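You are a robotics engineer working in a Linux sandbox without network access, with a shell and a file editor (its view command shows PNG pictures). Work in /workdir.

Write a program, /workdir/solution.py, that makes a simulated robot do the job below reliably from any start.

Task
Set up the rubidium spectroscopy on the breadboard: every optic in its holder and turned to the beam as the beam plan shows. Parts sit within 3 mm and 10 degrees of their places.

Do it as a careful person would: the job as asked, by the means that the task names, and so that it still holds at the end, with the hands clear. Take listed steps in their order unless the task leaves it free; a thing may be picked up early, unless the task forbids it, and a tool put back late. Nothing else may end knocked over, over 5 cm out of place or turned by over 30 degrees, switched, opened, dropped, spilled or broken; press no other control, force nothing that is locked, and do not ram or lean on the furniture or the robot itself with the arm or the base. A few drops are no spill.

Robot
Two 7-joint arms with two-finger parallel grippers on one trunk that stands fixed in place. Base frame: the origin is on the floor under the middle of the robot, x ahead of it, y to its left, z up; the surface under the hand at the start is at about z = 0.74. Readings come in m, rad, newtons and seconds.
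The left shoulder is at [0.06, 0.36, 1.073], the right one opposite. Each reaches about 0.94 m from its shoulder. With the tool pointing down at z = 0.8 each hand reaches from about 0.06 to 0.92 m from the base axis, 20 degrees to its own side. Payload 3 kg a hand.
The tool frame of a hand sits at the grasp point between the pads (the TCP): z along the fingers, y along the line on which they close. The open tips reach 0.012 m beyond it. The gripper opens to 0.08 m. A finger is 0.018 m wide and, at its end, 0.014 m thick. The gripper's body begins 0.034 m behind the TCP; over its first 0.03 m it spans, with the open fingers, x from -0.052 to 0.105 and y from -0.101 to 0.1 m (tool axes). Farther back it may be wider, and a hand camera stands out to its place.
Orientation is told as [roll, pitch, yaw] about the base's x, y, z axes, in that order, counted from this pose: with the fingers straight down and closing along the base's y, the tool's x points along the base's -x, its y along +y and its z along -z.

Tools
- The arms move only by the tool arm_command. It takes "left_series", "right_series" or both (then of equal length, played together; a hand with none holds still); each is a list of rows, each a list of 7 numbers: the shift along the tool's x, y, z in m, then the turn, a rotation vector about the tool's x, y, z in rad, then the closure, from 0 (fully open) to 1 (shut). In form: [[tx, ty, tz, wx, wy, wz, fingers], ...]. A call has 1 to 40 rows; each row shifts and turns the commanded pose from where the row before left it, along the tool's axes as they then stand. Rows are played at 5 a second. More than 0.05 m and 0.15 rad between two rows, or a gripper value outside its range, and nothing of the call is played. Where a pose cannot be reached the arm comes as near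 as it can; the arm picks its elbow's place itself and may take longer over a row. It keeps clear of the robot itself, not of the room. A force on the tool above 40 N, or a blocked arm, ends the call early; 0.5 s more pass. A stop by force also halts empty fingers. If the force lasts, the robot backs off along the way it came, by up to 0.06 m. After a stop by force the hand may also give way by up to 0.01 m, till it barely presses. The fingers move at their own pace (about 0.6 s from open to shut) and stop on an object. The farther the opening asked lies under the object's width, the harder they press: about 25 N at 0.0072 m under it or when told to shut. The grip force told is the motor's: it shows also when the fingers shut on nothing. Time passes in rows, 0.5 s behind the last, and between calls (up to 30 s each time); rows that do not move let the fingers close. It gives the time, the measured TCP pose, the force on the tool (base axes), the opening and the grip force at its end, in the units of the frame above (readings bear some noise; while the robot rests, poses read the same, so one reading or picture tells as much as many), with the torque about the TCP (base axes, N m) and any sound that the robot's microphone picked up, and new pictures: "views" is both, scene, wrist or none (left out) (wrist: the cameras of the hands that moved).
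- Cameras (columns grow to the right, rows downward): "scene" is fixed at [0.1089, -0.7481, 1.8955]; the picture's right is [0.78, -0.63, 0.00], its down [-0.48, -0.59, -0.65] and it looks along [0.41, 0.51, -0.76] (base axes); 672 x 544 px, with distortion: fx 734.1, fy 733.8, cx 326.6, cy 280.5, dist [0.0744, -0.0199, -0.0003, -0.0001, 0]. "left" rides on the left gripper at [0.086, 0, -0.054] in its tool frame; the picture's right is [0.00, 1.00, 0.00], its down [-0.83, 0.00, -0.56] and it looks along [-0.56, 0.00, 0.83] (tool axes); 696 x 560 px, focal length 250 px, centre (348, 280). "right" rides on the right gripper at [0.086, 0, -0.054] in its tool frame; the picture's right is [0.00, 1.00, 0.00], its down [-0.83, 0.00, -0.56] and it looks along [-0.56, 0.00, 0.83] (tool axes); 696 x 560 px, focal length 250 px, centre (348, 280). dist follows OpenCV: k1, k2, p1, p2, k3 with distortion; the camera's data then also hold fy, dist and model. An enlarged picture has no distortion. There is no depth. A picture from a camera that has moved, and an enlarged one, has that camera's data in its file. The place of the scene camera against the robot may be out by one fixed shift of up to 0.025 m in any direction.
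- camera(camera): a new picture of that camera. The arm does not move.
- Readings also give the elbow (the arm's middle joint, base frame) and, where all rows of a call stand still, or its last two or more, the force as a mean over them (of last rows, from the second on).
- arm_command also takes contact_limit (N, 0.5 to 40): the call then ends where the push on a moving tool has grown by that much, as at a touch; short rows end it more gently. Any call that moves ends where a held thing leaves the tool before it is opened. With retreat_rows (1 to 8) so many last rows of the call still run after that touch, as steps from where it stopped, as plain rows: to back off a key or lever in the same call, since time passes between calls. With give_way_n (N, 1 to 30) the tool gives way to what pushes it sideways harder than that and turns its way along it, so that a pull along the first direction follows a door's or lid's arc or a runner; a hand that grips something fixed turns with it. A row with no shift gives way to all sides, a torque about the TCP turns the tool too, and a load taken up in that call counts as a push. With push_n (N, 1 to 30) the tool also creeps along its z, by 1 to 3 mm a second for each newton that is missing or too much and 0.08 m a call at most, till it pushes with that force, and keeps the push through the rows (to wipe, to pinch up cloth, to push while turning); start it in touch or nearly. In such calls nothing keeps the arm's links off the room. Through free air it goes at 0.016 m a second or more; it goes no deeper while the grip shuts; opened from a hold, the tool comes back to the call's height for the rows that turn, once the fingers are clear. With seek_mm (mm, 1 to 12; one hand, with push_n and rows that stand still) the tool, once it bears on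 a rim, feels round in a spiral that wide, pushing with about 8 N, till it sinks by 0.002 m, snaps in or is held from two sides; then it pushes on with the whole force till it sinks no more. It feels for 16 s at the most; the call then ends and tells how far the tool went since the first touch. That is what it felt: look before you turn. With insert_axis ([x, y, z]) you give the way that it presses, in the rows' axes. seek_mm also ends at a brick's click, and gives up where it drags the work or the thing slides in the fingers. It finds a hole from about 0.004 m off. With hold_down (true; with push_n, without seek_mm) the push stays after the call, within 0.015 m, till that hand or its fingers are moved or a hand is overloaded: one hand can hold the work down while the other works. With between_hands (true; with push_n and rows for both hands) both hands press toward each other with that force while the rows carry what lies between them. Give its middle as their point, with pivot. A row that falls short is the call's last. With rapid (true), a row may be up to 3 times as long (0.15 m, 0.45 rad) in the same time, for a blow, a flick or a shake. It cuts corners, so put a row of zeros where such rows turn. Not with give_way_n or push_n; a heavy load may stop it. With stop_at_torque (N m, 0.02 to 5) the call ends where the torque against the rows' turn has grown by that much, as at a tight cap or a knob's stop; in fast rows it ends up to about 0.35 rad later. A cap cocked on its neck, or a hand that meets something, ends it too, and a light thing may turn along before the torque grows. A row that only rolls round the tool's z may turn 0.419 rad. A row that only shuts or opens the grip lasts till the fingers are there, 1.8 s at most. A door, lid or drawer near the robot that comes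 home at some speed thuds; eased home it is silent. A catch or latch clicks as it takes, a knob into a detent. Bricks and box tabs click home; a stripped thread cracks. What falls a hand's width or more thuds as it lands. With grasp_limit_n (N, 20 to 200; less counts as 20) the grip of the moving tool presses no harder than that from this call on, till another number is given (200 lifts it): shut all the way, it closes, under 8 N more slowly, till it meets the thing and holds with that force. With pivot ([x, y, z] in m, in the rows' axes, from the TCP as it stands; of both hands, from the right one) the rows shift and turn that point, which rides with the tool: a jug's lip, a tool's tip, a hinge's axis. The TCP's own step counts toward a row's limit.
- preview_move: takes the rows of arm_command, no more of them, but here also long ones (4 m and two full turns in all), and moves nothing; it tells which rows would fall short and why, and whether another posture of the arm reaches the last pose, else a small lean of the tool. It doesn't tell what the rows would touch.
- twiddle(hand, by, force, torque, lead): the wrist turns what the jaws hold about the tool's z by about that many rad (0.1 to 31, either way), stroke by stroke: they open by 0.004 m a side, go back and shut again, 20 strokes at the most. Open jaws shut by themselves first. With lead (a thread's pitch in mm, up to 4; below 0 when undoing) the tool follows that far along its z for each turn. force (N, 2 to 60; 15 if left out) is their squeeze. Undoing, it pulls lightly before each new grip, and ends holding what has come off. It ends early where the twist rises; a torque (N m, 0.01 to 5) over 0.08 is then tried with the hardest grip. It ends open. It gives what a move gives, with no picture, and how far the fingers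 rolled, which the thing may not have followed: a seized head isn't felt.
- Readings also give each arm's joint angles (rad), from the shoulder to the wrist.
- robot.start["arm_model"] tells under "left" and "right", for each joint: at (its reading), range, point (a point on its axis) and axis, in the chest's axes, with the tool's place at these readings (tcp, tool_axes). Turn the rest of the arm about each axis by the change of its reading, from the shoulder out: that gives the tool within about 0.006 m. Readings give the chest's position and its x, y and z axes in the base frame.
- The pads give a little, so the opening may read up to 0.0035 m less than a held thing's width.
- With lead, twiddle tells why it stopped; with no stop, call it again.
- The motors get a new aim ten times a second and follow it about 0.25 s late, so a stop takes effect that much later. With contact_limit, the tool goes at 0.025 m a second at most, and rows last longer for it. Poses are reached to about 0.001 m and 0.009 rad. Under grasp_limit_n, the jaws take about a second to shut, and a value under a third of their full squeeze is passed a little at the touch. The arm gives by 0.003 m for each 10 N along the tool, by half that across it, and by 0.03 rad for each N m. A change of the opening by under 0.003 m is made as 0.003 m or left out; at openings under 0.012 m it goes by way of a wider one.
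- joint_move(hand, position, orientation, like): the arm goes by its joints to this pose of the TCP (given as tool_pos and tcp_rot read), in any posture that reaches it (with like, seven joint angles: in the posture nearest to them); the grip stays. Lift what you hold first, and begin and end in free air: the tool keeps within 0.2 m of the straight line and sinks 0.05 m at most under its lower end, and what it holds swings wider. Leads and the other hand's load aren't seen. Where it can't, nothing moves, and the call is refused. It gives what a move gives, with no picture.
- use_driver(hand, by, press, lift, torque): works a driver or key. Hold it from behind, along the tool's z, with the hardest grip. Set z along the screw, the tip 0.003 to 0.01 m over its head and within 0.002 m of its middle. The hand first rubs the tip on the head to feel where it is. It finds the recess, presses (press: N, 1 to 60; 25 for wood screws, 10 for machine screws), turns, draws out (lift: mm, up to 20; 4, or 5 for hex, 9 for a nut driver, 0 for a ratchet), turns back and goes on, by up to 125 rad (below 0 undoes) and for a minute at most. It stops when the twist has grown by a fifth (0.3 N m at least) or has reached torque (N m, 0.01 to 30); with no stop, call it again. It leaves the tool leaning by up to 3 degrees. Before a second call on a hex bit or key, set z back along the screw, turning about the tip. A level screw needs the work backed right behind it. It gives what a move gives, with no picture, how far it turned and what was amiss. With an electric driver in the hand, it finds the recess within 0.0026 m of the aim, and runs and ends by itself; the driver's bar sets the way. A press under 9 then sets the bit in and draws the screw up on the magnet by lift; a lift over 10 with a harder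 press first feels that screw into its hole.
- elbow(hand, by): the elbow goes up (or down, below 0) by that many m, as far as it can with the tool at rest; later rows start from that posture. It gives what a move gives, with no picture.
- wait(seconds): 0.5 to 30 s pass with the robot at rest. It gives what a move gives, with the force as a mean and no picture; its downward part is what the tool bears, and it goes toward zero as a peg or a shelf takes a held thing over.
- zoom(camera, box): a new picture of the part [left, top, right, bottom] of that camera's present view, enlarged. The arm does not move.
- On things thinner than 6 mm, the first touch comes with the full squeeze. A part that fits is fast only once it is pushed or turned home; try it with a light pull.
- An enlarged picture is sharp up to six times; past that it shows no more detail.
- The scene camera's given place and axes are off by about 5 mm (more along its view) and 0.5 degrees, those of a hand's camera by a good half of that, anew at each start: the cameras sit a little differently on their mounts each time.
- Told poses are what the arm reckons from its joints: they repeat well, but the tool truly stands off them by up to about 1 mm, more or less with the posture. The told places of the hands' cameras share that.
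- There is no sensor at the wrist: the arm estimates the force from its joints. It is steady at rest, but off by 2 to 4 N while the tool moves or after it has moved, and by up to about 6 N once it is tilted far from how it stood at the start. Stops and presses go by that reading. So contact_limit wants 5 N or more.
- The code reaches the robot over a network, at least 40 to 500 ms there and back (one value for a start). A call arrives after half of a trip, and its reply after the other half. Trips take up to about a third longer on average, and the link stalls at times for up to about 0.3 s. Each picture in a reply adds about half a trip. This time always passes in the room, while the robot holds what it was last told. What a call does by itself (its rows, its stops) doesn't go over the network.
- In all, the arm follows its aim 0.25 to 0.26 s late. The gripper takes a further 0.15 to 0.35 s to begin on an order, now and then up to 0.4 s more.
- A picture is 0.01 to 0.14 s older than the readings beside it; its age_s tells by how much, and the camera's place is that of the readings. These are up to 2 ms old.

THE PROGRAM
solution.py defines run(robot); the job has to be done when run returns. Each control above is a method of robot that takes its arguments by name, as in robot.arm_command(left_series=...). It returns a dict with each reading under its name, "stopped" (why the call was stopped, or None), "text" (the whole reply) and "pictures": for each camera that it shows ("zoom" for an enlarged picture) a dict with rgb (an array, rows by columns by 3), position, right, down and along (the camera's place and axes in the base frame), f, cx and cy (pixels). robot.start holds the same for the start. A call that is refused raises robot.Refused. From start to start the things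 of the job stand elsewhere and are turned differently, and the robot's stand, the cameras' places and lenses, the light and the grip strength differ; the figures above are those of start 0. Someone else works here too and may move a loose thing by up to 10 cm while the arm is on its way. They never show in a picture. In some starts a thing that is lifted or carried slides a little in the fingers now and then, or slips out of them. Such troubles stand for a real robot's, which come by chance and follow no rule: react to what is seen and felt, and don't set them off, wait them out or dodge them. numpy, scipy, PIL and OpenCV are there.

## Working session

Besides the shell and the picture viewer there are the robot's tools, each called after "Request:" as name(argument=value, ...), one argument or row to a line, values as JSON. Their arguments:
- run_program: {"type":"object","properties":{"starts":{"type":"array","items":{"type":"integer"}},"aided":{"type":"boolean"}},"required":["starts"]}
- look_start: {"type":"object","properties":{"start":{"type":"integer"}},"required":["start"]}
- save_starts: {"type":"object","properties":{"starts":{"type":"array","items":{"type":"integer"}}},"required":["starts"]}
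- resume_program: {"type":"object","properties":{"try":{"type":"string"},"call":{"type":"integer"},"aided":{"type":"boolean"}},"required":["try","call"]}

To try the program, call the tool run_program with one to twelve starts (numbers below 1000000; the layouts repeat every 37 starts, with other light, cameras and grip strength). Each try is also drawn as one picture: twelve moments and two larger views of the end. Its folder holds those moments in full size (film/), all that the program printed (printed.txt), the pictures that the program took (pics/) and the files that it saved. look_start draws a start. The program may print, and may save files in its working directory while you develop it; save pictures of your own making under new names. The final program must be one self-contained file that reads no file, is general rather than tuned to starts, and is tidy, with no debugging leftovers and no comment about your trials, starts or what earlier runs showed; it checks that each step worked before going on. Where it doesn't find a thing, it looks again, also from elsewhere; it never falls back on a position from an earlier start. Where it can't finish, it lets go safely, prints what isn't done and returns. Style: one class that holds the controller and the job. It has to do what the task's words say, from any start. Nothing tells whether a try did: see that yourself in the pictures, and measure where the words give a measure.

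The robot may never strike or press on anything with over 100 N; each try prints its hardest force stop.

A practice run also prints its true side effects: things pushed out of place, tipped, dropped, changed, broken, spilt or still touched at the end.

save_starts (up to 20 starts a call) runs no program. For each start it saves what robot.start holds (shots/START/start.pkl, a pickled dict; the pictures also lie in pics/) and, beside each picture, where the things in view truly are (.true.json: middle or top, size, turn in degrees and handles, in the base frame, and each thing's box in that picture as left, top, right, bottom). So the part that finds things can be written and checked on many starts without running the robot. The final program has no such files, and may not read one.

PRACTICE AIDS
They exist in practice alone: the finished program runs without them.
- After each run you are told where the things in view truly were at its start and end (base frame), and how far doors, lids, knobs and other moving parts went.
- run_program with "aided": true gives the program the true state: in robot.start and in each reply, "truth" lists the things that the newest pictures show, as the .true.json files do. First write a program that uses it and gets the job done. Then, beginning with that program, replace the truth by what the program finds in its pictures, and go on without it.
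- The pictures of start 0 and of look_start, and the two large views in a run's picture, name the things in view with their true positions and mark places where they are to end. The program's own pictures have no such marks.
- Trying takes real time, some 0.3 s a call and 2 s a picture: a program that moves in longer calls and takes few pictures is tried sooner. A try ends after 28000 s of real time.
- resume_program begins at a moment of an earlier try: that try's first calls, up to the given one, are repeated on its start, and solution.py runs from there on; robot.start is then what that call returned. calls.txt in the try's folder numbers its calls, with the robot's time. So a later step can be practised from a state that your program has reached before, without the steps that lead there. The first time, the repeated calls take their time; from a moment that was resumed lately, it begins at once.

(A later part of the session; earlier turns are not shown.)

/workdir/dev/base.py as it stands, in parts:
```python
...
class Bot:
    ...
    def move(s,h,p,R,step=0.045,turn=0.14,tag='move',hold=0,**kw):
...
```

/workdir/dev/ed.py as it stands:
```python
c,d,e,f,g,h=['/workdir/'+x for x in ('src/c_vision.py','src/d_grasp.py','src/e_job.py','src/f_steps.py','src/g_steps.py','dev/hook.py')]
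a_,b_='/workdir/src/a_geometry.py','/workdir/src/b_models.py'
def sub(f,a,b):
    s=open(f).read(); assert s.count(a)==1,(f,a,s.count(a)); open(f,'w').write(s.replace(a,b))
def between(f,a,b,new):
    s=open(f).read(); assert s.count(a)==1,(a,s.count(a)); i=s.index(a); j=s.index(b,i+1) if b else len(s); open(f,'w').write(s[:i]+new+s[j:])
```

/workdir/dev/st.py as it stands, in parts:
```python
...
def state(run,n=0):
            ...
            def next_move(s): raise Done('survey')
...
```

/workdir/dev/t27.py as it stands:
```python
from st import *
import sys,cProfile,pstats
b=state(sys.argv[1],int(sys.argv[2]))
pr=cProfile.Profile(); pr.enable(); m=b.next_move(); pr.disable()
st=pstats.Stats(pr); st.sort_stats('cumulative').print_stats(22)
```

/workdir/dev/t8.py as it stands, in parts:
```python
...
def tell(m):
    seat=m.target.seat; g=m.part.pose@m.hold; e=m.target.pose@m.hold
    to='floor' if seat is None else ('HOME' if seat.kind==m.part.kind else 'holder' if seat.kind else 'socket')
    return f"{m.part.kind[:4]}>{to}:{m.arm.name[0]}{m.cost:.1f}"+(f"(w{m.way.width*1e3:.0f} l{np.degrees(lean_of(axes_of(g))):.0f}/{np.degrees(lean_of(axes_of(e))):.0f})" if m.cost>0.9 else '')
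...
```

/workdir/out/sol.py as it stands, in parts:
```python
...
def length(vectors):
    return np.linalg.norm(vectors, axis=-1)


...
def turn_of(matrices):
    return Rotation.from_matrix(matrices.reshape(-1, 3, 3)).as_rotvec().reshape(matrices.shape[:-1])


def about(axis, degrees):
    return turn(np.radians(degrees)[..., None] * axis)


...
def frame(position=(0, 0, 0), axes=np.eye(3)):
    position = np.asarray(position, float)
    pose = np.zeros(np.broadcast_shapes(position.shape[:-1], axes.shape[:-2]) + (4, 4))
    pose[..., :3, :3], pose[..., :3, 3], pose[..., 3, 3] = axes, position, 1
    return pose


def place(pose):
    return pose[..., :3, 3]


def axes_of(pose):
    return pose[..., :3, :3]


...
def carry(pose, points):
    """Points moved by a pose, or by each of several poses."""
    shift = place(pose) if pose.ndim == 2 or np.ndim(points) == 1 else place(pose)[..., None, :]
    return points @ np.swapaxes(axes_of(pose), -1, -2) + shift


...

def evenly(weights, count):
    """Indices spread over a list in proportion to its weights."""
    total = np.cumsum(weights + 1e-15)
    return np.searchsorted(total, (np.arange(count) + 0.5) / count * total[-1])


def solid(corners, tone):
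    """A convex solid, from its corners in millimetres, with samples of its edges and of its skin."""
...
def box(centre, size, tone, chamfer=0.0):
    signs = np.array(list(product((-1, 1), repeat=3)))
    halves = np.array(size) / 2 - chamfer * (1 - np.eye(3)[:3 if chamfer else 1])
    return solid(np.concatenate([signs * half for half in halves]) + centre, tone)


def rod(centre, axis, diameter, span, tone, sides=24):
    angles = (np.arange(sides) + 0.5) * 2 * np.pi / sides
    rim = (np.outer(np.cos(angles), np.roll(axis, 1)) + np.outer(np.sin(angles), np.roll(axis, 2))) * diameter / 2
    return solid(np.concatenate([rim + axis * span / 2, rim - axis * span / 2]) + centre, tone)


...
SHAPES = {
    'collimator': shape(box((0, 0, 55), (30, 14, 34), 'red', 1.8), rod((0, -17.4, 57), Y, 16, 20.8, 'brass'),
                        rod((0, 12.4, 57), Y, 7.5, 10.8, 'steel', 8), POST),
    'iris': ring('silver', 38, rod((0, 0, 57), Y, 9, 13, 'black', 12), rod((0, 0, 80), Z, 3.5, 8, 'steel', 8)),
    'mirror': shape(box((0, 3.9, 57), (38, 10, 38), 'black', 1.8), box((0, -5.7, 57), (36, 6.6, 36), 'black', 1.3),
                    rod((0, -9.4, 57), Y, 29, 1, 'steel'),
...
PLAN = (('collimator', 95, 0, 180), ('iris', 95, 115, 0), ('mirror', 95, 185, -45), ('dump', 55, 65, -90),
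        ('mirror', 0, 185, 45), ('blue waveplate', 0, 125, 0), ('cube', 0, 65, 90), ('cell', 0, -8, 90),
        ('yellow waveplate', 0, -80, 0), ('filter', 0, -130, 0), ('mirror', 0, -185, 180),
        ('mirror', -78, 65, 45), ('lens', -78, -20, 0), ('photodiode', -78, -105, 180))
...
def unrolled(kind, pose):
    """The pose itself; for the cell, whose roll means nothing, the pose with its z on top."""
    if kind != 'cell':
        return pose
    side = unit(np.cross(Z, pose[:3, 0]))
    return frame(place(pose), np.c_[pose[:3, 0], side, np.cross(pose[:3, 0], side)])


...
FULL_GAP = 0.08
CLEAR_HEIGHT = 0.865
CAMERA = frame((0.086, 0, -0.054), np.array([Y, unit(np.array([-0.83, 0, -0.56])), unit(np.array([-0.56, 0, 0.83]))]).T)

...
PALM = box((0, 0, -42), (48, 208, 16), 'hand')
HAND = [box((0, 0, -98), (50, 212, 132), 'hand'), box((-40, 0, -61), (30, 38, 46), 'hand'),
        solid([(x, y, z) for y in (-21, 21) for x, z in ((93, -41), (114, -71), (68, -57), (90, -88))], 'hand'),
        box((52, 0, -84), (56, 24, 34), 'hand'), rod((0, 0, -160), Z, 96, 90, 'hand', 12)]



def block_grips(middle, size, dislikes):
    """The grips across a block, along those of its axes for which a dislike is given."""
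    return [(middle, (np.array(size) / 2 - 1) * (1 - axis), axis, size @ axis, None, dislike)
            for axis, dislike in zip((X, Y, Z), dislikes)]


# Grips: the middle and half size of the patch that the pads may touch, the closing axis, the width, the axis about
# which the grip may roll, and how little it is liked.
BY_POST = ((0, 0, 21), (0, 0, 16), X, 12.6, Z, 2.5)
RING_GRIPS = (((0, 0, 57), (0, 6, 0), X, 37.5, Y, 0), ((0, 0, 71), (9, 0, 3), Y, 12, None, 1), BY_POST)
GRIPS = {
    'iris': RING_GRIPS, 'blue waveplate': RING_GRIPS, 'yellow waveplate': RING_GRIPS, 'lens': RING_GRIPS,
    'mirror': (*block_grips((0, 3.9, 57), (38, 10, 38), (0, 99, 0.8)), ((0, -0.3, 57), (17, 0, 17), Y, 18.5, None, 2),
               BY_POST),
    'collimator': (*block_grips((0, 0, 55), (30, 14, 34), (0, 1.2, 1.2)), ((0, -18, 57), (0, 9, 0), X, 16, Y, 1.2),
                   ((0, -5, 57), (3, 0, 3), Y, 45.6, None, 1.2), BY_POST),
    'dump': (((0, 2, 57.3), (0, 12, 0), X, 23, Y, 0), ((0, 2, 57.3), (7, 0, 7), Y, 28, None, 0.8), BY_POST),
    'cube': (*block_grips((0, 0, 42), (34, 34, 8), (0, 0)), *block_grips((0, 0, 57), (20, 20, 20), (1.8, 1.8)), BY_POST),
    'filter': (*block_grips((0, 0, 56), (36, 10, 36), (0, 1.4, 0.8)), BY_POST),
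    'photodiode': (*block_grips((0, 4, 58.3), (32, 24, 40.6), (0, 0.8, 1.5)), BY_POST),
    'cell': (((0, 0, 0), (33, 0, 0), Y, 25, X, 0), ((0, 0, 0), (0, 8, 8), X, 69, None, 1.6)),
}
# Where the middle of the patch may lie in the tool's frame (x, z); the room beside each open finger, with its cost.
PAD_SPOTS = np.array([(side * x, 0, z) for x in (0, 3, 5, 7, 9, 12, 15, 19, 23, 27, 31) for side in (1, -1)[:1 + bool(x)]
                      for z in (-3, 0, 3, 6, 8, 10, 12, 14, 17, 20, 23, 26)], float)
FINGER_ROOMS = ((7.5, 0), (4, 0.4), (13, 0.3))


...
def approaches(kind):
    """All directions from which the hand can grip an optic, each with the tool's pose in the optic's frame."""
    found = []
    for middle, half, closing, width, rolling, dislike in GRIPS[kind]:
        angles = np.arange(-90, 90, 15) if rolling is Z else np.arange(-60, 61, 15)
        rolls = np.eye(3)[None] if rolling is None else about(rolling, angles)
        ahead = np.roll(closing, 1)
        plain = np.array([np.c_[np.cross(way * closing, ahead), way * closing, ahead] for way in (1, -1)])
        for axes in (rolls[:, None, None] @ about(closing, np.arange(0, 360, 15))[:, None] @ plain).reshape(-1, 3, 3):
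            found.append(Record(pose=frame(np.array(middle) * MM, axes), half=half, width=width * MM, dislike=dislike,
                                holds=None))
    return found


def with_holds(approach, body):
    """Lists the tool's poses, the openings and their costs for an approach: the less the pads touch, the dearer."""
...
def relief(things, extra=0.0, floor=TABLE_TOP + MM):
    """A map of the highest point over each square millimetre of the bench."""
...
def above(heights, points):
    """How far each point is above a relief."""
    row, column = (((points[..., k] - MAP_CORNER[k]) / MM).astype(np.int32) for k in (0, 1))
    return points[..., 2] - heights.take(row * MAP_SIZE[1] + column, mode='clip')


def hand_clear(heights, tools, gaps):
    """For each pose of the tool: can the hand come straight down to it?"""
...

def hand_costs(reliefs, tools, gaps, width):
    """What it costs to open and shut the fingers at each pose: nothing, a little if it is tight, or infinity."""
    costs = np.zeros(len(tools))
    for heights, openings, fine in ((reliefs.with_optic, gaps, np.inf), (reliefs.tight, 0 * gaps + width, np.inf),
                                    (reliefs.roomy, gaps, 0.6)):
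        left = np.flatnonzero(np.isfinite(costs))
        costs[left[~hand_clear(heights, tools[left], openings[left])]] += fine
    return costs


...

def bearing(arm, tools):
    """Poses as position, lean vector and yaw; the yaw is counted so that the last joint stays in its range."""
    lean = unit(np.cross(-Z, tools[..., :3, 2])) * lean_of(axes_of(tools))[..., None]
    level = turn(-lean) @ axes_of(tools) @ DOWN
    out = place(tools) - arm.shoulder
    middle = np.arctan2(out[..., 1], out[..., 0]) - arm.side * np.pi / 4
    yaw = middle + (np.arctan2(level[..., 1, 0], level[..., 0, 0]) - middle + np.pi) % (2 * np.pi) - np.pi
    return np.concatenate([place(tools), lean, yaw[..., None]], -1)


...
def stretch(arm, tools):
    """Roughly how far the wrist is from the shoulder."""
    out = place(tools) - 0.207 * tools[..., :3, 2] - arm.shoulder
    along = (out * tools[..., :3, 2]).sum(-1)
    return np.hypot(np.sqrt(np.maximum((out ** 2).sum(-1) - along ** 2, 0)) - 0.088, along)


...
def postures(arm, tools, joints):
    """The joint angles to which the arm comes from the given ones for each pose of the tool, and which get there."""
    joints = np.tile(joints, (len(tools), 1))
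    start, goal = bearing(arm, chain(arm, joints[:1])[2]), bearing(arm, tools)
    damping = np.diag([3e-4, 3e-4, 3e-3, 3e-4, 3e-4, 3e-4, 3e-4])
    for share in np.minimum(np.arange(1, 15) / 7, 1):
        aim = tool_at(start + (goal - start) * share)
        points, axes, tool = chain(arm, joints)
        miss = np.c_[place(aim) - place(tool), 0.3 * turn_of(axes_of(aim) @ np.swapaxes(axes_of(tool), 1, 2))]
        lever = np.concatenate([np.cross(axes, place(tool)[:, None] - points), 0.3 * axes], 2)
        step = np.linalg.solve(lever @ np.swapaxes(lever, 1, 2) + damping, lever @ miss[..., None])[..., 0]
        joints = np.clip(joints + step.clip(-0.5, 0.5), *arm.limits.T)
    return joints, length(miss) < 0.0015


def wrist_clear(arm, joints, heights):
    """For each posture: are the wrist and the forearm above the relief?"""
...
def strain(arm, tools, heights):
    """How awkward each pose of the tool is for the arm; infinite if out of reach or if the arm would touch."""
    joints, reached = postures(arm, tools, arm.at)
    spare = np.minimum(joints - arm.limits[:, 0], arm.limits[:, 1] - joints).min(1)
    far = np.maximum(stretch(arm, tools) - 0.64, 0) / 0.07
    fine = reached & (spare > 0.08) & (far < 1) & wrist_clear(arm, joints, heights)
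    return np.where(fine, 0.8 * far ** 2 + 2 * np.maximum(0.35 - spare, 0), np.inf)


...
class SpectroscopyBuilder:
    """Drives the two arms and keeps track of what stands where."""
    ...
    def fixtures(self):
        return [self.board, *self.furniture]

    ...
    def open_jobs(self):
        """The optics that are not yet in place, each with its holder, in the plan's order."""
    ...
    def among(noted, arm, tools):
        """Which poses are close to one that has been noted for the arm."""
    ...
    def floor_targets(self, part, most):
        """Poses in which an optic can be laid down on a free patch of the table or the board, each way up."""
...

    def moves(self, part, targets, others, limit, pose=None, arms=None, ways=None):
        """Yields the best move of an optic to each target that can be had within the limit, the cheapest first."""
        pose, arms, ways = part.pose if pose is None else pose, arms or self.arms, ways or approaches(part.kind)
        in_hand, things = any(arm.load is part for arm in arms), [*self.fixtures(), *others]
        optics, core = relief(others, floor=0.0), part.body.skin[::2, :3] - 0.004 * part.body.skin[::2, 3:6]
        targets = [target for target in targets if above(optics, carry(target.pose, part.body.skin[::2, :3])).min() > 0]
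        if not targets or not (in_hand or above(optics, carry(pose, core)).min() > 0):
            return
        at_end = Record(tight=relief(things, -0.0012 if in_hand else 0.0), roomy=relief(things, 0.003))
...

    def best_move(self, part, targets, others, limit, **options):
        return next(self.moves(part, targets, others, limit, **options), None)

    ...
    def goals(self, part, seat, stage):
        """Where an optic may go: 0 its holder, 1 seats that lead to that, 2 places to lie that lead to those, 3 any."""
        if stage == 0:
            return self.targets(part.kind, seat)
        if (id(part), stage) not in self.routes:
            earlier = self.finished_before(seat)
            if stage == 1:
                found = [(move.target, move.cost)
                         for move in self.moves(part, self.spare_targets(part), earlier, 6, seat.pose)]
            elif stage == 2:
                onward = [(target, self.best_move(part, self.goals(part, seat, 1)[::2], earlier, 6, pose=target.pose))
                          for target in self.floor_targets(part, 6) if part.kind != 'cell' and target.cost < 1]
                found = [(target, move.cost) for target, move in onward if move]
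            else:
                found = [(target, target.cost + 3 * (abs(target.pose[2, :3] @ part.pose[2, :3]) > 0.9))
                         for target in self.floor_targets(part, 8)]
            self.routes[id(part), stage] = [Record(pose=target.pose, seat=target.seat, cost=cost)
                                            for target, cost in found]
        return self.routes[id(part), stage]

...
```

```bash
cd /workdir/dev && cat > /tmp/p4.py <<'EOF'
from ed import *
between(d,"HAND = [box(","# Where the middle of the patch",'''HAND = [box((0, 0, -98), (50, 212, 132), 'hand'), box((-40, 0, -61), (30, 38, 46), 'hand'),
        solid([(x, y, z) for y in (-21, 21) for x, z in ((93, -41), (114, -71), (68, -57), (90, -88))], 'hand'),
        box((52, 0, -84), (56, 24, 34), 'hand'), rod((0, 0, -160), Z, 96, 90, 'hand', 12)]


def block_grips(middle, size, dislikes):
    """The grips across a block, along those of its axes for which a dislike is given."""
    return [(middle, (np.array(size) / 2 - 1) * (1 - axis), axis, size @ axis, SQUARE, dislike)
            for axis, dislike in zip((X, Y, Z), dislikes)]


# Grips: the middle and half size of the patch that the pads may touch, the closing axis, the width, the turns that
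# the grip allows, and how little it is liked.
SQUARE, ROUND_X, ROUND_Y = np.eye(3)[None], about(X, np.arange(-60, 61, 15)), about(Y, np.arange(-60, 61, 15))
ASKEW = (about(Z, [-30, -20, -10, 0, 10, 20, 30])[:, None] @ about(X, [0, 5, 10])).reshape(-1, 3, 3)
BY_POST = ((0, 0, 21), (0, 0, 16), X, 12.6, about(Z, np.arange(-90, 90, 15)), 2.5)
RING_GRIPS = (((0, 0, 57), (0, 6, 0), X, 37.5, ROUND_Y, 0), ((0, 0, 71), (9, 0, 3), Y, 12, SQUARE, 1), BY_POST)
GRIPS = {
    'iris': RING_GRIPS, 'blue waveplate': RING_GRIPS, 'yellow waveplate': RING_GRIPS, 'lens': RING_GRIPS,
    'mirror': (*block_grips((0, 3.9, 57), (38, 10, 38), (0, 99, 0.8)),
               ((0, -0.3, 57), (17, 0, 17), Y, 18.5, SQUARE, 2), BY_POST),
    'collimator': (*block_grips((0, 0, 55), (30, 14, 34), (0, 1.2, 1.2)),
                   ((0, -18, 57), (0, 9, 0), X, 16, ROUND_Y, 1.2), ((0, -5, 57), (3, 0, 3), Y, 45.6, SQUARE, 1.2),
                   BY_POST),
    'dump': (((0, 2, 57.3), (0, 12, 0), X, 23, ROUND_Y, 0), ((0, 2, 57.3), (7, 0, 7), Y, 28, SQUARE, 0.8), BY_POST),
    'cube': (*block_grips((0, 0, 42), (34, 34, 8), (0, 0)), *block_grips((0, 0, 57), (20, 20, 20), (1.8, 1.8)),
             BY_POST),
    'filter': (*block_grips((0, 0, 56), (36, 10, 36), (0, 1.4, 0.8)), BY_POST),
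    'photodiode': (*block_grips((0, 4, 58.3), (32, 24, 40.6), (0, 0.8, 1.5)), BY_POST),
    'cell': (((0, 0, 0), (33, 0, 0), Y, 25, ROUND_X, 0), ((0, 0, 0), (0, 8, 8), X, 69, SQUARE, 1.6),
             ((0, 0, 0), (0, 7, 4), X, 70.5, ASKEW, 3.6)),
}
''')
sub(d,"""    for middle, half, closing, width, rolling, dislike in GRIPS[kind]:
        angles = np.arange(-90, 90, 15) if rolling is Z else np.arange(-60, 61, 15)
        rolls = np.eye(3)[None] if rolling is None else about(rolling, angles)
        ahead = np.roll(closing, 1)
        plain = np.array([np.c_[np.cross(way * closing, ahead), way * closing, ahead] for way in (1, -1)])
        for axes in (rolls[:, None, None] @ about(closing, np.arange(0, 360, 15))[:, None] @ plain).reshape(-1, 3, 3):
""","""    for middle, half, closing, width, turns, dislike in GRIPS[kind]:
        ahead = np.roll(closing, 1)
        plain = np.array([np.c_[np.cross(way * closing, ahead), way * closing, ahead] for way in (1, -1)])
        for axes in (turns[:, None, None] @ about(closing, np.arange(0, 360, 15))[:, None] @ plain).reshape(-1, 3, 3):
""")
sub(d,"CLEAR_HEIGHT = 0.865\n","FULL_STRETCH = 0.717\nCLEAR_HEIGHT = 0.865\n")
sub(d,"""        miss = np.c_[place(aim) - place(tool), 0.3 * turn_of(axes_of(aim) @ np.swapaxes(axes_of(tool), 1, 2))]
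""","""        miss = np.c_[place(aim) - place(tool), 0.15 * np.cross(axes_of(tool), axes_of(aim), axis=1).sum(2)]
""")
sub(d,"far = np.maximum(stretch(arm, tools) - 0.64, 0) / 0.07","far = np.maximum(stretch(arm, tools) - 0.64, 0) / (FULL_STRETCH - 0.64)")
sub(d,"0.8 * far ** 2 + 2","far ** 2 + 2")
between(f,"    def moves(self,","    def best_move(",'''    def strain(self, arm, tools, heights):
        """As the function of that name, but infinite also where the arm has refused."""
        costs, hopeful = np.full(len(tools), np.inf), stretch(arm, tools) < FULL_STRETCH
        hopeful &= ~self.among(self.refused, arm, tools)
        if hopeful.any():
            costs[hopeful] = strain(arm, tools[hopeful], heights)
        return costs

    def rough_costs(self, arms, starts, ends, heights):
        """What each arm, target and approach costs at least; starts is None for an optic that is already held."""
        costs = []
        for arm in arms:
            fine = (lean_of(ends) < 1.2) & (stretch(arm, ends) < FULL_STRETCH) & ~self.among(self.refused, arm, ends)
            taking = 0 if starts is None else 1.2 * lean_of(starts) ** 2 + self.strain(arm, starts, heights)
            costs.append(np.where(fine, 0.6 * lean_of(ends) ** 2, np.inf) + taking)
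        return np.array(costs)

    def moves(self, part, targets, others, limit, pose=None, arms=None, ways=None):
        """Yields the best move of an optic to each target that can be had within the limit, the cheapest first."""
        pose, arms = part.pose if pose is None else pose, arms or self.arms
        held, things = any(arm.load is part for arm in arms), [*self.fixtures(), *others]
        ways = [way for way in ways or approaches(part.kind)
                if way.dislike < limit and (held or lean_of(pose @ way.pose) < 1.1)]
        optics, skin = relief(others, floor=0.0), part.body.skin[::2]
        targets = [target for target in targets if above(optics, carry(target.pose, skin[:, :3])).min() > 0]
        buried = not held and above(optics, carry(pose, skin[:, :3] - 0.004 * skin[:, 3:6])).min() < 0
        if buried or not (targets and ways):
            return
        tight, roomy = relief(things, -0.0012 if held else 0.0), relief(things, 0.003)
        at_start, at_end = (relief([*things, Record(body=part.body, pose=pose)]), tight, roomy), (tight, tight, roomy)
        middles, poses = np.array([way.pose for way in ways]), np.array([target.pose for target in targets])
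        rough = self.rough_costs(arms, None if held else pose @ middles, poses[:, None] @ middles, tight)
        rough += np.array([target.cost for target in targets])[:, None]
        least, bar = np.array([way.dislike for way in ways], float), np.full(len(targets), float(limit))
        queue, taking, best = np.argwhere(rough < limit), {}, {}
        while len(queue):
            ahead = rough[tuple(queue.T)] + least[queue[:, 2]]
            for goal in sorted(best, key=bar.take):
                if bar[goal] <= ahead.min() + 0.15:
                    bar[goal] = -np.inf
                    yield best.pop(goal)
            hopeful = ahead < bar[queue[:, 1]]
            batch, queue = np.split(queue[hopeful][np.argsort(ahead[hopeful], kind='stable')], [60])
            for index, arm in enumerate(arms):
                _, goals, sides = batch[batch[:, 0] == index].T
                bases = rough[index, goals, sides] + self.strain(arm, poses[goals] @ middles[sides], tight)
                for goal, side, base in zip(goals, sides, bases):
                    way = with_holds(ways[side], part.body)
                    if side not in taking:
                        taking[side] = way.costs + (0 if held else hand_costs(at_start, pose, way))
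                        least[side] = taking[side].min(initial=np.inf)
                    cost, hold = best_hold(at_end, poses[goal], way, base + taking[side], bar[goal])
                    if cost < bar[goal]:
                        bar[goal], best[goal] = cost, Record(cost=cost, part=part, arm=arm, target=targets[goal],
                                                             way=way, hold=way.holds[hold], gap=way.gaps[hold])
        yield from sorted(best.values(), key=lambda move: move.cost)

''')
between(d,"def hand_costs(","def bearing(",'''def hand_costs(reliefs, pose, way, chosen=np.s_[:]):
    """What each hold on an optic in a pose costs: nothing, a little if there is little room, or infinity.

    The reliefs are those for the open fingers, for the shut fingers, and one with room to spare.
    """
    tools, gaps = pose @ way.holds[chosen], way.gaps[chosen]
    costs = np.zeros(len(tools))
    for heights, openings, fine in zip(reliefs, (gaps, 0 * gaps + way.width, gaps), (np.inf, np.inf, 0.6)):
        left = np.flatnonzero(np.isfinite(costs))
        costs[left[~hand_clear(heights, tools[left], openings[left])]] += fine
    return costs


def best_hold(reliefs, pose, way, costs, bar):
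    """The cheapest hold, and its cost, when the room for the hand is added to the costs; it has to beat the bar."""
    best, order = (bar, 0), np.argsort(costs)
    for chosen in np.split(order, [3]):
        chosen = chosen[costs[chosen] < best[0]]
        if len(chosen):
            best = min(best, *zip(costs[chosen] + hand_costs(reliefs, pose, way, chosen), chosen))
    return best


def lean_of(tools):
    """The angle between the tool and straight down."""
    return np.arccos(np.clip(-tools[..., 2, 2], -1, 1))


''')
sub(d,"lean_of(axes_of(tools))[..., None]","lean_of(tools)[..., None]")
sub(f,"""                onward = [(target, self.best_move(part, self.goals(part, seat, 1)[::2], earlier, 6, pose=target.pose))
                          for target in self.floor_targets(part, 6) if part.kind != 'cell' and target.cost < 1]
""","""                onward = [(target, self.best_move(part, nearest(self.goals(part, seat, 1), target, 12), earlier, 5,
                                                  pose=target.pose))
                          for target in self.floor_targets(part, 6) if part.kind != 'cell' and target.cost < 1]
""")
sub(a_,"def evenly(","""def nearest(things, other, count):
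    return sorted(things, key=lambda thing: length(place(thing.pose) - place(other.pose)))[:count]


def evenly(""")
EOF
PYTHONPATH=. python /tmp/p4.py; export OMP_NUM_THREADS=1 OPENBLAS_NUM_THREADS=1; python t27.py 016_start13 332 | cut -c1-150 | grep -v "^$" | head -20;  python t27.py 016_start14 31 | head -3; cat t21.py
```

```text
MOVE collimator>socket left c0.0 w30 g45 lean0/0 from(730.3 110.6 759.3) t32
         12060192 function calls (12060070 primitive calls) in 32.317 seconds
   Ordered by: cumulative time
   List reduced from 237 to 22 due to restriction <22>
   ncalls  tottime  percall  cumtime  percall filename:lineno(function)
        1    0.000    0.000   32.316   32.316 /workdir/out/solh.py:1952(next_move)
        1    0.000    0.000   32.316   32.316 /workdir/out/solh.py:1587(next_move)
      675    0.744    0.001   31.950    0.047 /workdir/out/solh.py:1434(moves)
      136    0.008    0.000   28.813    0.212 /workdir/out/solh.py:1474(best_move)
      136    0.002    0.000   28.805    0.212 {built-in method builtins.next}
   115/19    0.004    0.000   19.152    1.008 /workdir/out/solh.py:1481(goals)
     1582    0.035    0.000   16.823    0.011 /workdir/out/solh.py:1417(strain)
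      913    0.076    0.000   16.703    0.018 /workdir/out/solh.py:990(strain)
      913    1.318    0.001   13.998    0.015 /workdir/out/solh.py:963(postures)
    19/18    0.001    0.000   10.536    0.585 /workdir/out/solh.py:1521(towards)
     8289    0.378    0.000    8.980    0.001 /workdir/out/solh.py:904(hand_costs)
    24867    3.198    0.000    8.401    0.000 /workdir/out/solh.py:893(hand_clear)
    14608    2.641    0.000    8.071    0.001 /workdir/out/solh.py:953(chain)
      138    0.024    0.000    6.028    0.044 /workdir/out/solh.py:1425(rough_costs)
    51013    1.205    0.000    5.315    0.000 /workdir/out/solh.py:887(above)
MOVE mirror>floor left c4.1 w38 g53 lean40/37 from(542.9 -193.7 789.3) t28
         6457552 function calls (6457414 primitive calls) in 28.145 seconds

# stress: one part lying at a random place, fixtures only. t21.py seed...
from t8 import *
KINDS=[k for k,*_ in PLAN]
def lying(b,rng,kind=None):
    kind=kind or KINDS[rng.integers(14)]; body=SHAPES[kind]; ways=resting_ways(kind)
    plates=[t for t in b.fixtures() if t.body is not CARD]
    while True:
        onboard=rng.random()<0.65
        xy=carry(b.board.pose,np.array([rng.uniform(-.12,.12),rng.uniform(-.21,.21),0]) if onboard else np.array([rng.uniform(-.19,.22),rng.uniform(-.45,.45),0]))
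        xy[2]=top_under(plates,xy[None],True)[0]
        way=ways[min(rng.geometric(0.5)-1,len(ways)-1)]
        P=unrolled(kind,frame(xy,about(Z,rng.uniform(0,360)))@way)
        pts=carry(P,body.skin[:,:3]); tops=top_under([t for t in b.fixtures() if t.body is not CARD],pts)
        cards=relief([t for t in b.furniture if t.body is CARD],-0.009,0.0)
        if (pts[:,2]-tops).min()>-0.0005 and above(cards,pts).min()>0 and np.ptp(top_under(plates,pts,True))<0.001:
            return Record(kind=kind,body=body,pose=P,moved=0,handy=None,stuck=None)
def case(seed):
    rng=np.random.default_rng(seed); b=builder(seed%12); b.parts=[]; b.parts=[lying(b,rng)]; return b
if __name__=='__main__':
  for seed in map(int,sys.argv[1:]):
    b=case(seed); p=b.parts[0]; t0=time.time(); o=[]; at=(place(inverse(b.board.pose)@p.pose@frame(p.body.head))*1e3).round()
    for k in range(7):
        m=b.next_move()
        if not m: break
        o.append(tell(m) if m.way else 'DRAG%s l%.0f'%((1e3*m.shift[:2]).round(),57.3*lean_of(axes_of(m.tool)))); m.part.pose=unrolled(m.part.kind,m.target.pose) if m.way else frame(m.shift)@m.part.pose; m.part.moved+=1
    print(seed,'STUCK' if b.open_jobs() else 'ok',p.kind,at,'bx%.2f'%b.board.pose[0,3],' '.join(o),f't{time.time()-t0:.0f}',flush=True)
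```

```bash
cd /workdir/dev && cat t8.py | head -50; cat > t28.py <<'EOF'
# stress: one part standing (cell lying) far behind the board. t28.py seed...
from st import *
from t8 import tell
import sys
RUNS=['014_start3','013_start4','016_start5','014_start8','016_start11','016_start14','016_start15']
KINDS=[k for k,*_ in PLAN]
def case(seed):
    rng=np.random.default_rng(seed); b=state(RUNS[seed%7],0); b.say=lambda *a:None
    kind='cell' if seed%2 else KINDS[rng.integers(14)]; body=SHAPES[kind]
    while True:
        p=carry(b.board.pose,np.array([rng.uniform(.14,.187),rng.uniform(-.35,.35),0])); p[2]=0.74+0.0125*(kind=='cell')
        P=frame(p,about(Z,rng.uniform(0,360))); pts=carry(P,body.skin[:,:3])
        d=min(length(carry(P,body.centre)-a.shoulder) for a in b.arms)
        if 0.87<d<0.935 and above(relief(b.fixtures(),-0.001,0.0),pts).min()>0: break
    b.parts=[Record(kind=kind,body=body,pose=P,moved=0,handy=None,stuck=None)]; b.d=d
    return b
def play(b,n=7):
    o=[]
    for k in range(n):
        m=SpectroscopyBuilder.next_move(b)
        if not m: break
        o.append(tell(m) if m.way else 'DRAG %s%s l%.0f'%(m.part.kind[:4],(1e3*m.shift[:2]).round(),57.3*lean_of(m.tool))); m.part.pose=unrolled(m.part.kind,m.target.pose) if m.way else frame(m.shift)@m.part.pose; m.part.moved+=1
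    return o
if __name__=='__main__':
  for a in sys.argv[1:]:
    t0=time.time()
    if ':' in a:
        run,n=a.split(':'); b=state(run,int(n)); o=play(b,40); print(a,'STUCK '+str([p.kind for p,_ in b.open_jobs()]) if b.open_jobs() else 'ok',len(o),' '.join(o),f't{time.time()-t0:.0f}',flush=True); continue
    b=case(int(a)); p=b.parts[0]; at=place(p.pose).copy(); yaw=np.degrees(np.arctan2(p.pose[1,0],p.pose[0,0]))%180; o=play(b)
    print(a,'STUCK' if b.open_jobs() else 'ok',p.kind,vv_(at[:2]),f'y{yaw:.0f} d{b.d:.3f}',' '.join(o),f't{time.time()-t0:.0f}',flush=True)
EOF
cat > two.sh <<'EOF'
#!/bin/bash
# two.sh script args... : splits the args over two cores
export OMP_NUM_THREADS=1 OPENBLAS_NUM_THREADS=1; cd /workdir/dev; s=$1; shift; A=(); B=(); i=0
for x in "$@"; do if (( i++ % 2 )); then B+=("$x"); else A+=("$x"); fi; done
python $s "${A[@]}" > /tmp/a.txt 2>&1 &
sleep 4; python $s "${B[@]}" > /tmp/b.txt 2>&1; wait; cat /tmp/a.txt /tmp/b.txt | grep -v "^DONE"
EOF
chmod +x two.sh; ./two.sh t28.py 016_start14:31 016_start13:332 015_start8:17 0 2 1 3 4 6 5 7 8 10 9 11 | cut -c1-900
```

```text
# offline planner test: plays the plan out with perfect moves
from off import *
class Fake:
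    class Refused(Exception): pass
def builder(s):
    r=Fake(); r.start=pickle.load(open(f'/workdir/shots/{s}/start.pkl','rb'))
    b=SpectroscopyBuilder(r); B,mounts,F=pickle.load(open(f'/workdir/out/f{s}.pkl','rb'))
    b.board=Record(body=BOARD,pose=B); b.furnish([Record(body=CARD if c else STANDS[sd],pose=P,side=sd) for sd,c,P in F])
    b.parts=[Record(kind=k,body=SHAPES[k],pose=P,moved=0,handy=None,stuck=None) for k,P in pickle.load(open(f'/workdir/out/p{s}.pkl','rb'))]
    return b
def tell(m):
    seat=m.target.seat; g=m.part.pose@m.hold; e=m.target.pose@m.hold
    to='floor' if seat is None else ('HOME' if seat.kind==m.part.kind else 'holder' if seat.kind else 'socket')
    return f"{m.part.kind[:4]}>{to}:{m.arm.name[0]}{m.cost:.1f}"+(f"(w{m.way.width*1e3:.0f} l{np.degrees(lean_of(axes_of(g))):.0f}/{np.degrees(lean_of(axes_of(e))):.0f})" if m.cost>0.9 else '')
if __name__=='__main__':
  for s in map(int,sys.argv[1:]):
    b=builder(s); t0=time.time(); o=[]; worst=0
    for k in range(40):
        t1=time.time(); m=b.next_move(); worst=max(worst,time.time()-t1)
        if not m: break
        o.append(tell(m)); m.part.pose=unrolled(m.part.kind,m.target.pose); m.part.moved+=1
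    print(s,len(o),'left',[p.kind for p,_ in b.open_jobs()],' '.join(o),f't{time.time()-t0:.0f} worst{worst:.0f}',flush=True)
016_start14:31 STUCK ['cell'] 15 mirr>floor:l4.1(w38 l40/37) mirr>socket:l3.4(w18 l31/60) coll>HOME:r1.5(w30 l30/30) iris>HOME:l0.1 mirr>HOME:l0.9(w38 l15/15) dump>HOME:r0.6 cube>HOME:l1.7(w34 l0/0) mirr>HOME:l0.9(w38 l0/0) blue>HOME:l2.0(w12 l0/0) yell>HOME:r0.0 filt>HOME:l1.2(w36 l0/0) mirr>HOME:r0.1 mirr>HOME:l0.1 lens>HOME:r0.0 phot>HOME:l0.0 t27
015_start8:17 ok 16 yell>socket:r0.0 cell>floor:r6.1(w70 l35/35) mirr>socket:l0.1 dump>floor:l8.5(w13 l28/27) cube>socket:l1.9(w34 l0/0) dump>HOME:l1.2(w23 l33/45) cube>HOME:l1.7(w34 l0/0) cell>HOME:r0.0 mirr>HOME:l0.1 blue>HOME:l0.0 yell>HOME:r0.0 filt>HOME:r0.1 mirr>HOME:r0.1 mirr>HOME:l0.1 lens>HOME:r0.2 phot>HOME:l0.8 t117
2 ok mirror (888.5 280.0) y33 d0.878 mirr>socket:l1.3(w38 l30/30) mirr>HOME:l0.1 t2
3 ok cell (845.5 22.0) y86 d0.913 cell>HOME:l3.5(w69 l30/15) t3
6 ok cube (890.7 -83.1) y135 d0.922 cube>HOME:r4.0(w20 l45/45) t2
7 ok cell (853.4 188.0) y99 d0.873 cell>HOME:l1.4(w25 l30/30) t0
10 ok mirror (864.9 -90.9) y164 d0.895 mirr>HOME:r1.9(w38 l45/45) t0
11 ok cell (854.3 -31.7) y4 d0.917 cell>HOME:r1.4(w25 l30/30) t0
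016_start13:332 ok 11 coll>socket:l0.0 dump>socket:l0.0 yell>socket:l3.4(w38 l32/61) coll>HOME:l0.0 dump>HOME:l0.0 yell>HOME:l0.0 filt>HOME:l1.1(w36 l0/0) mirr>HOME:l0.1 mirr>HOME:l0.1 lens>HOME:r0.0 phot>HOME:l0.3 t56
0 ok mirror (858.5 -59.5) y157 d0.899 mirr>HOME:r1.8(w38 l30/30) t0
1 ok cell (869.1 -21.2) y152 d0.934 cell>floor:r6.5(w70 l35/35) cell>HOME:l0.0 t3
4 ok mirror (853.6 -26.5) y109 d0.907 mirr>HOME:r1.1(w38 l30/30) t0
5 ok cell (862.9 225.1) y6 d0.875 cell>HOME:l0.7 t0
8 ok mirror (870.9 -16.4) y104 d0.926 mirr>HOME:r2.1(w38 l45/45) t0
9 ok cell (888.5 228.6) y101 d0.898 cell>HOME:l3.7(w69 l30/0) t4
```

```bash
cd /workdir/dev && ./two.sh t28.py $(seq 12 91) | cut -c1-200 | sort -k2,2 -k3,3 | awk '{print}' | grep -v "^[0-9]* ok [a-z ]*(.*) y[0-9]* d[0-9.]* [a-z]*>HOME:[lr][012]" ; python t25.py 016_start14 31 cell | head -18
```

```text
15 STUCK cell (858.3 2.2) y165 d0.932  t5
19 STUCK cell (861.5 36.6) y112 d0.922  t6
63 STUCK cell (870.8 -93.8) y176 d0.911  t4
13 ok cell (915.5 257.3) y112 d0.919 cell>HOME:l3.8(w69 l30/15) t4
17 ok cell (845.4 39.2) y85 d0.907 cell>HOME:l6.0(w70 l30/30) t6
21 ok cell (860.9 -16.0) y76 d0.928 cell>floor:r5.9(w70 l30/30) cell>HOME:r0.0 t4
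23 ok cell (907.1 159.1) y46 d0.928 DRAG cell[-10. -17.] l30 DRAG cell[ -0. -20.] l30 cell>floor:l7.1(w70 l30/30) cell>HOME:l0.0 t15
31 ok cell (865.4 87.2) y116 d0.909 cell>HOME:l5.1(w69 l30/15) t5
33 ok cell (860.3 39.7) y73 d0.920 cell>HOME:l6.0(w70 l25/5) t5
37 ok cell (907.5 173.2) y25 d0.925 DRAG cell[ 0. 50.] l30 cell>HOME:l2.1(w25 l30/30) t5
39 ok cell (848.4 87.5) y49 d0.894 cell>HOME:l4.8(w69 l15/0) t4
40 ok cell (840.7 80.9) y83 d0.889 cell>HOME:l3.3(w69 l15/0) t3
41 ok cell (919.7 196.1) y45 d0.932 DRAG cell[-21.  77.] l30 cell>HOME:l1.7(w25 l30/30) t6
45 ok cell (852.2 -18.8) y95 d0.920 DRAG cell[ 14. -14.] l45 cell>floor:r5.9(w70 l30/30) cell>HOME:r0.0 t11
46 ok cell (861.3 68.0) y89 d0.911 cell>floor:l5.3(w70 l30/30) cell>HOME:l0.0 t5
49 ok cell (853.5 19.0) y5 d0.921 cell>floor:l2.9(w25 l30/30) cell>HOME:r0.0 t4
51 ok cell (897.6 346.6) y105 d0.897 cell>HOME:l3.0(w69 l30/0) t3
55 ok cell (914.0 268.0) y79 d0.917 cell>HOME:l3.4(w69 l30/15) t3
58 ok cell (914.1 -191.5) y110 d0.927 cell>HOME:r3.9(w69 l30/15) t3
61 ok cell (858.0 -36.8) y179 d0.919 DRAG cell[ -5. -19.] l30 cell>HOME:r1.2(w25 l30/30) t5
64 ok cell (864.9 -180.3) y175 d0.885 cell>floor:r1.8(w25 l15/15) cell>HOME:r0.1 t4
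69 ok cell (906.7 209.0) y74 d0.918 cell>HOME:l4.5(w69 l30/30) t3
76 ok cell (920.0 -185.2) y126 d0.934 cell>HOME:r7.2(w70 l40/25) t3
77 ok cell (861.2 -54.2) y88 d0.915 cell>HOME:r6.0(w70 l25/5) t4
83 ok cell (889.0 -101.5) y89 d0.926 cell>HOME:r4.0(w69 l30/15) t4
89 ok cell (861.5 122.3) y107 d0.895 cell>floor:l5.3(w70 l15/15) cell>HOME:l0.0 t5
91 ok cell (865.9 -106.4) y17 d0.903 DRAG cell[-5. 19.] l30 cell>floor:r1.4(w25 l30/30) cell>HOME:r0.0 t8
34 ok collimator (915.5 -171.5) y54 d0.919 coll>socket:r4.9(w16 l33/33) coll>HOME:l2.3(w16 l21/21) t5
62 ok cube (910.0 205.1) y104 d0.911 cube>HOME:l3.3(w20 l30/30) t2
28 ok filter (865.7 95.9) y12 d0.894 filt>socket:l2.2(w36 l45/45) filt>HOME:r0.1 t5
84 ok filter (866.4 84.5) y138 d0.898 filt>HOME:l3.1(w10 l30/30) t2
50 ok mirror (863.7 144.0) y170 d0.879 mirr>HOME:l3.0(w18 l30/30) t2
60 ok mirror (865.4 95.4) y169 d0.893 mirr>HOME:l3.2(w18 l30/30) t2
74 ok mirror (851.4 77.2) y1 d0.886 mirr>HOME:l3.2(w18 l30/30) t1
66 ok photodiode (845.9 -66.8) y147 d0.886 phot>socket:r0.9(w32 l30/30) phot>HOME:r0.0 t4
86 ok photodiode (882.7 141.0) y134 d0.895 phot>socket:l2.1(w32 l45/45) phot>HOME:l0.0 t3
part (863.1 -32.4 751.3) -101.09243081358701 board (684.7 9.8 753.0)
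card (-104.3 -253.4 11.3)
card (-49.2 224.6 11.2)Traceback (most recent call last):
  File "/workdir/dev/t25.py", line 15, in <module>
    c=w.costs+hand_costs(R,p.pose@w.holds,w.gaps,w.width)
              ~~~~~~~~~~^^^^^^^^^^^^^^^^^^^^^^^^^^^^^^^^^
  File "/workdir/out/solh.py", line 909, in hand_costs
    tools, gaps = pose @ way.holds[chosen], way.gaps[chosen]
                         ^^^^^^^^^
AttributeError: 'numpy.ndarray' object has no attribute 'holds'
```

```bash
cd /workdir/dev && cat > t25.py <<'EOF'
from st import *
import sys
def report(b,p,top=14):
  print('part',vv_(place(p.pose)),np.degrees(np.arctan2(p.pose[1,0],p.pose[0,0])),'board',vv_(place(b.board.pose)))
  for name,things in (('fixtures',b.fixtures()),):
    tight=relief(things); R=(relief([*things,p]),tight,relief(things,0.003))
    ways=[w for w in approaches(p.kind) if lean_of(p.pose@w.pose)<1.1]
    ok=[]
    for w in ways:
        w=with_holds(w,p.body)
        if not len(w.holds): continue
        c=w.costs+hand_costs(R,p.pose,w)
        T=(p.pose@(w.holds[c.argmin()] if np.isfinite(c.min()) else w.pose))[None]; row=[]
        st=min(stretch(arm,T)[0] for arm in b.arms)
        if st>0.73: continue
        for arm in b.arms:
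            j,reached=postures(arm,T,arm.at); spare=np.minimum(j-arm.limits[:,0],arm.limits[:,1]-j)[0]
            row.append(f"{arm.name[0]} st{stretch(arm,T)[0]:.3f}/{stretch(arm,(p.pose@w.pose)[None])[0]:.3f} r{int(reached[0])} sp{spare.min():.2f}(j{spare.argmin()+1}) w{int(wrist_clear(arm,j,tight)[0])}")
        br=bearing(b.arms[1],T)[0]
        ok.append((c.min(),lean_of(T[0]),f"c{c.min():.1f} w{w.width*1e3:.0f} z{vv_(T[0,:3,2],1)} x{vv_(T[0,:3,0],1)} lean{np.degrees(lean_of(T[0])):.0f} yaw{np.degrees(br[6]):.0f} "+' | '.join(row)))
    print(name,len(ways),len(ok))
    for c,_,s in sorted(ok)[:top]: print('  ',s)
if __name__=='__main__':
    if sys.argv[1]=='seed':
        from t28 import case
        for k in sys.argv[2:]: b=case(int(k)); report(b,b.parts[0],8)
    else:
        b=state(sys.argv[1],int(sys.argv[2])); report(b,[p for p in b.parts if p.kind==sys.argv[3]][0])
EOF
python t25.py 016_start14 31 cell; python t25.py seed 15 19 63
```

```text
part (863.1 -32.4 751.3) -101.09243081358701 board (684.7 9.8 753.0)
fixtures 490 140
   c2.4 w69 z(0.5 -0.1 -0.9) x(0.8 -0.2 0.5) lean30 yaw169 l st0.740/0.740 r0 sp0.05(j2) w1 | r st0.723/0.724 r0 sp0.18(j2) w1
   c4.2 w70 z(0.3 0.1 -0.9) x(-0.9 -0.3 -0.3) lean20 yaw19 l st0.771/0.773 r0 sp0.50(j2) w1 | r st0.728/0.731 r0 sp0.25(j2) w1
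   c4.2 w70 z(0.3 0.1 -0.9) x(0.9 0.3 0.3) lean20 yaw199 l st0.771/0.773 r0 sp0.50(j2) w1 | r st0.728/0.731 r0 sp0.25(j2) w1
   c4.2 w70 z(0.3 0.1 -0.9) x(-0.9 -0.1 -0.3) lean20 yaw9 l st0.764/0.767 r0 sp0.00(j2) w1 | r st0.729/0.732 r0 sp0.27(j2) w1
   c4.2 w70 z(0.3 0.1 -0.9) x(0.9 0.1 0.3) lean20 yaw189 l st0.764/0.767 r0 sp0.24(j2) w1 | r st0.729/0.732 r0 sp0.26(j2) w1
   c4.3 w70 z(0.4 0.1 -0.9) x(-0.9 -0.3 -0.4) lean25 yaw19 l st0.765/0.766 r0 sp0.00(j2) w1 | r st0.719/0.721 r1 sp0.21(j2) w1
   c4.3 w70 z(0.4 0.1 -0.9) x(0.9 0.3 0.4) lean25 yaw199 l st0.765/0.766 r0 sp0.45(j2) w1 | r st0.719/0.721 r1 sp0.20(j2) w1
   c4.3 w70 z(0.5 0.2 -0.9) x(0.8 0.3 0.5) lean30 yaw199 l st0.757/0.759 r0 sp0.00(j2) w1 | r st0.710/0.712 r1 sp0.31(j2) w1
   c4.3 w70 z(0.6 0.1 -0.8) x(0.8 0.1 0.6) lean35 yaw189 l st0.742/0.744 r0 sp0.00(j2) w1 | r st0.705/0.708 r1 sp0.34(j2) w1
   c4.3 w70 z(0.4 -0.0 -0.9) x(-0.9 0.0 -0.4) lean25 yaw-1 l st0.751/0.752 r0 sp0.00(j2) w1 | r st0.724/0.726 r0 sp0.19(j2) w1
   c4.3 w70 z(0.4 -0.0 -0.9) x(0.9 -0.0 0.4) lean25 yaw179 l st0.751/0.752 r0 sp0.00(j2) w1 | r st0.724/0.726 r0 sp0.18(j2) w1
   c4.3 w70 z(0.6 -0.0 -0.8) x(0.8 -0.0 0.6) lean35 yaw179 l st0.735/0.738 r0 sp0.09(j2) w0 | r st0.709/0.711 r1 sp0.32(j2) w0
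   c4.3 w70 z(0.5 -0.0 -0.9) x(0.9 -0.0 0.5) lean30 yaw179 l st0.742/0.744 r0 sp0.00(j2) w1 | r st0.716/0.718 r1 sp0.26(j2) w0
   c4.3 w70 z(0.4 -0.1 -0.9) x(0.9 -0.2 0.4) lean25 yaw169 l st0.747/0.749 r0 sp0.00(j2) w1 | r st0.730/0.731 r0 sp0.27(j2) w1
part (858.3 2.2 752.5) 164.52348321919368 board (684.5 110.5 753.0)
fixtures 490 76
   c0.1 w25 z(0.5 -0.1 -0.9) x(0.8 -0.2 0.5) lean30 yaw165 l st0.716/0.720 r1 sp0.26(j2) w1 | r st0.734/0.737 r0 sp0.11(j2) w1
   c4.8 w70 z(0.4 0.4 -0.8) x(0.6 0.6 0.6) lean35 yaw225 l st0.768/0.768 r0 sp0.00(j2) w1 | r st0.722/0.718 r0 sp0.00(j7) w1
   c5.0 w70 z(0.4 0.4 -0.9) x(0.6 0.6 0.5) lean30 yaw225 l st0.770/0.770 r0 sp0.00(j2) w1 | r st0.726/0.725 r0 sp0.04(j7) w1
   c5.0 w70 z(0.5 0.5 -0.8) x(0.5 0.5 0.6) lean40 yaw225 l st0.765/0.767 r0 sp0.00(j2) w1 | r st0.712/0.714 r0 sp0.00(j7) w1
   cinf w25 z(0.5 -0.1 -0.9) x(-0.8 0.2 -0.5) lean30 yaw-15 l st0.720/0.720 r1 sp0.16(j2) w1 | r st0.737/0.737 r0 sp0.08(j2) w1
   cinf w70 z(0.4 0.4 -0.9) x(-0.6 -0.6 -0.5) lean30 yaw45 l st0.770/0.770 r0 sp0.00(j2) w1 | r st0.725/0.725 r0 sp0.17(j2) w1
   cinf w25 z(0.4 -0.3 -0.8) x(-0.9 0.1 -0.5) lean33 yaw-11 l st0.717/0.717 r1 sp0.22(j2) w0 | r st0.763/0.763 r0 sp0.43(j2) w1
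   cinf w25 z(0.4 -0.3 -0.8) x(0.9 -0.1 0.5) lean33 yaw169 l st0.717/0.717 r1 sp0.22(j2) w0 | r st0.763/0.763 r0 sp0.43(j2) w1
part (861.5 36.6 752.5) 112.19955041657539 board (684.7 9.8 753.0)
fixtures 490 138
   c0.1 w25 z(0.2 -0.5 -0.9) x(0.3 -0.8 0.5) lean30 yaw112 l st0.729/0.731 r0 sp0.09(j7) w1 | r st0.830/0.831 r0 sp0.50(j2) w1
   c1.4 w25 z(0.3 -0.7 -0.7) x(0.3 -0.7 0.7) lean45 yaw112 l st0.714/0.718 r1 sp0.27(j2) w1 | r st0.844/0.845 r0 sp0.50(j2) w1
   c3.8 w69 z(0.5 0.2 -0.9) x(0.8 0.3 0.5) lean30 yaw202 l st0.726/0.729 r0 sp0.24(j2) w1 | r st0.735/0.738 r0 sp0.09(j2) w1
   c4.2 w70 z(0.3 -0.0 -0.9) x(0.9 -0.1 0.3) lean20 yaw172 l st0.726/0.729 r0 sp0.23(j2) w1 | r st0.764/0.767 r0 sp0.00(j2) w1
   c4.2 w70 z(0.4 -0.1 -0.9) x(0.9 -0.1 0.4) lean25 yaw172 l st0.716/0.719 r1 sp0.28(j2) w1 | r st0.754/0.758 r0 sp0.00(j2) w1
   c4.2 w70 z(0.5 -0.1 -0.9) x(0.9 -0.1 0.5) lean30 yaw172 l st0.707/0.711 r1 sp0.35(j2) w1 | r st0.746/0.750 r0 sp0.00(j2) w1
   c4.3 w70 z(0.6 -0.1 -0.8) x(0.8 -0.1 0.6) lean35 yaw172 l st0.702/0.705 r1 sp0.36(j2) w1 | r st0.741/0.744 r0 sp0.10(j2) w1
   c4.8 w70 z(0.6 -0.1 -0.8) x(0.8 -0.1 0.6) lean40 yaw172 l st0.697/0.700 r1 sp0.38(j2) w1 | r st0.736/0.739 r0 sp0.09(j2) w0
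part (870.8 -93.8 752.5) 175.6642130833862 board (684.3 -90.2 753.0)
fixtures 490 87
   c0.1 w25 z(0.3 -0.0 -1.0) x(1.0 -0.1 0.3) lean15 yaw176 l st0.805/0.808 r0 sp0.00(j2) w1 | r st0.730/0.732 r0 sp0.29(j2) w1
   c0.2 w25 z(0.5 -0.0 -0.9) x(0.9 -0.1 0.5) lean30 yaw176 l st0.781/0.778 r0 sp0.51(j2) w1 | r st0.706/0.703 r1 sp0.36(j2) w1
   c0.2 w25 z(0.3 -0.0 -1.0) x(-1.0 0.1 -0.3) lean15 yaw-4 l st0.798/0.808 r0 sp0.50(j2) w1 | r st0.722/0.732 r0 sp0.22(j2) w1
   c1.9 w25 z(0.3 0.2 -0.9) x(1.0 -0.1 0.2) lean21 yaw174 l st0.829/0.829 r0 sp0.03(j2) w0 | r st0.716/0.718 r1 sp0.31(j2) w1
   c2.1 w25 z(0.0 0.3 -1.0) x(1.0 -0.1 -0.0) lean15 yaw176 l st0.845/0.872 r0 sp0.00(j2) w1 | r st0.726/0.757 r0 sp0.25(j2) w1
   c2.1 w25 z(0.3 0.2 -0.9) x(-1.0 0.1 -0.2) lean21 yaw-6 l st0.815/0.829 r0 sp0.17(j2) w1 | r st0.701/0.718 r1 sp0.45(j2) w1
   cinf w70 z(0.2 0.3 -0.9) x(-0.5 -0.8 -0.3) lean20 yaw56 l st0.847/0.847 r0 sp0.00(j2) w1 | r st0.728/0.728 r0 sp0.26(j2) w1
   cinf w70 z(0.2 0.3 -0.9) x(0.5 0.8 0.3) lean20 yaw236 l st0.847/0.847 r0 sp0.00(j2) w1 | r st0.728/0.728 r0 sp0.00(j7) w1
```

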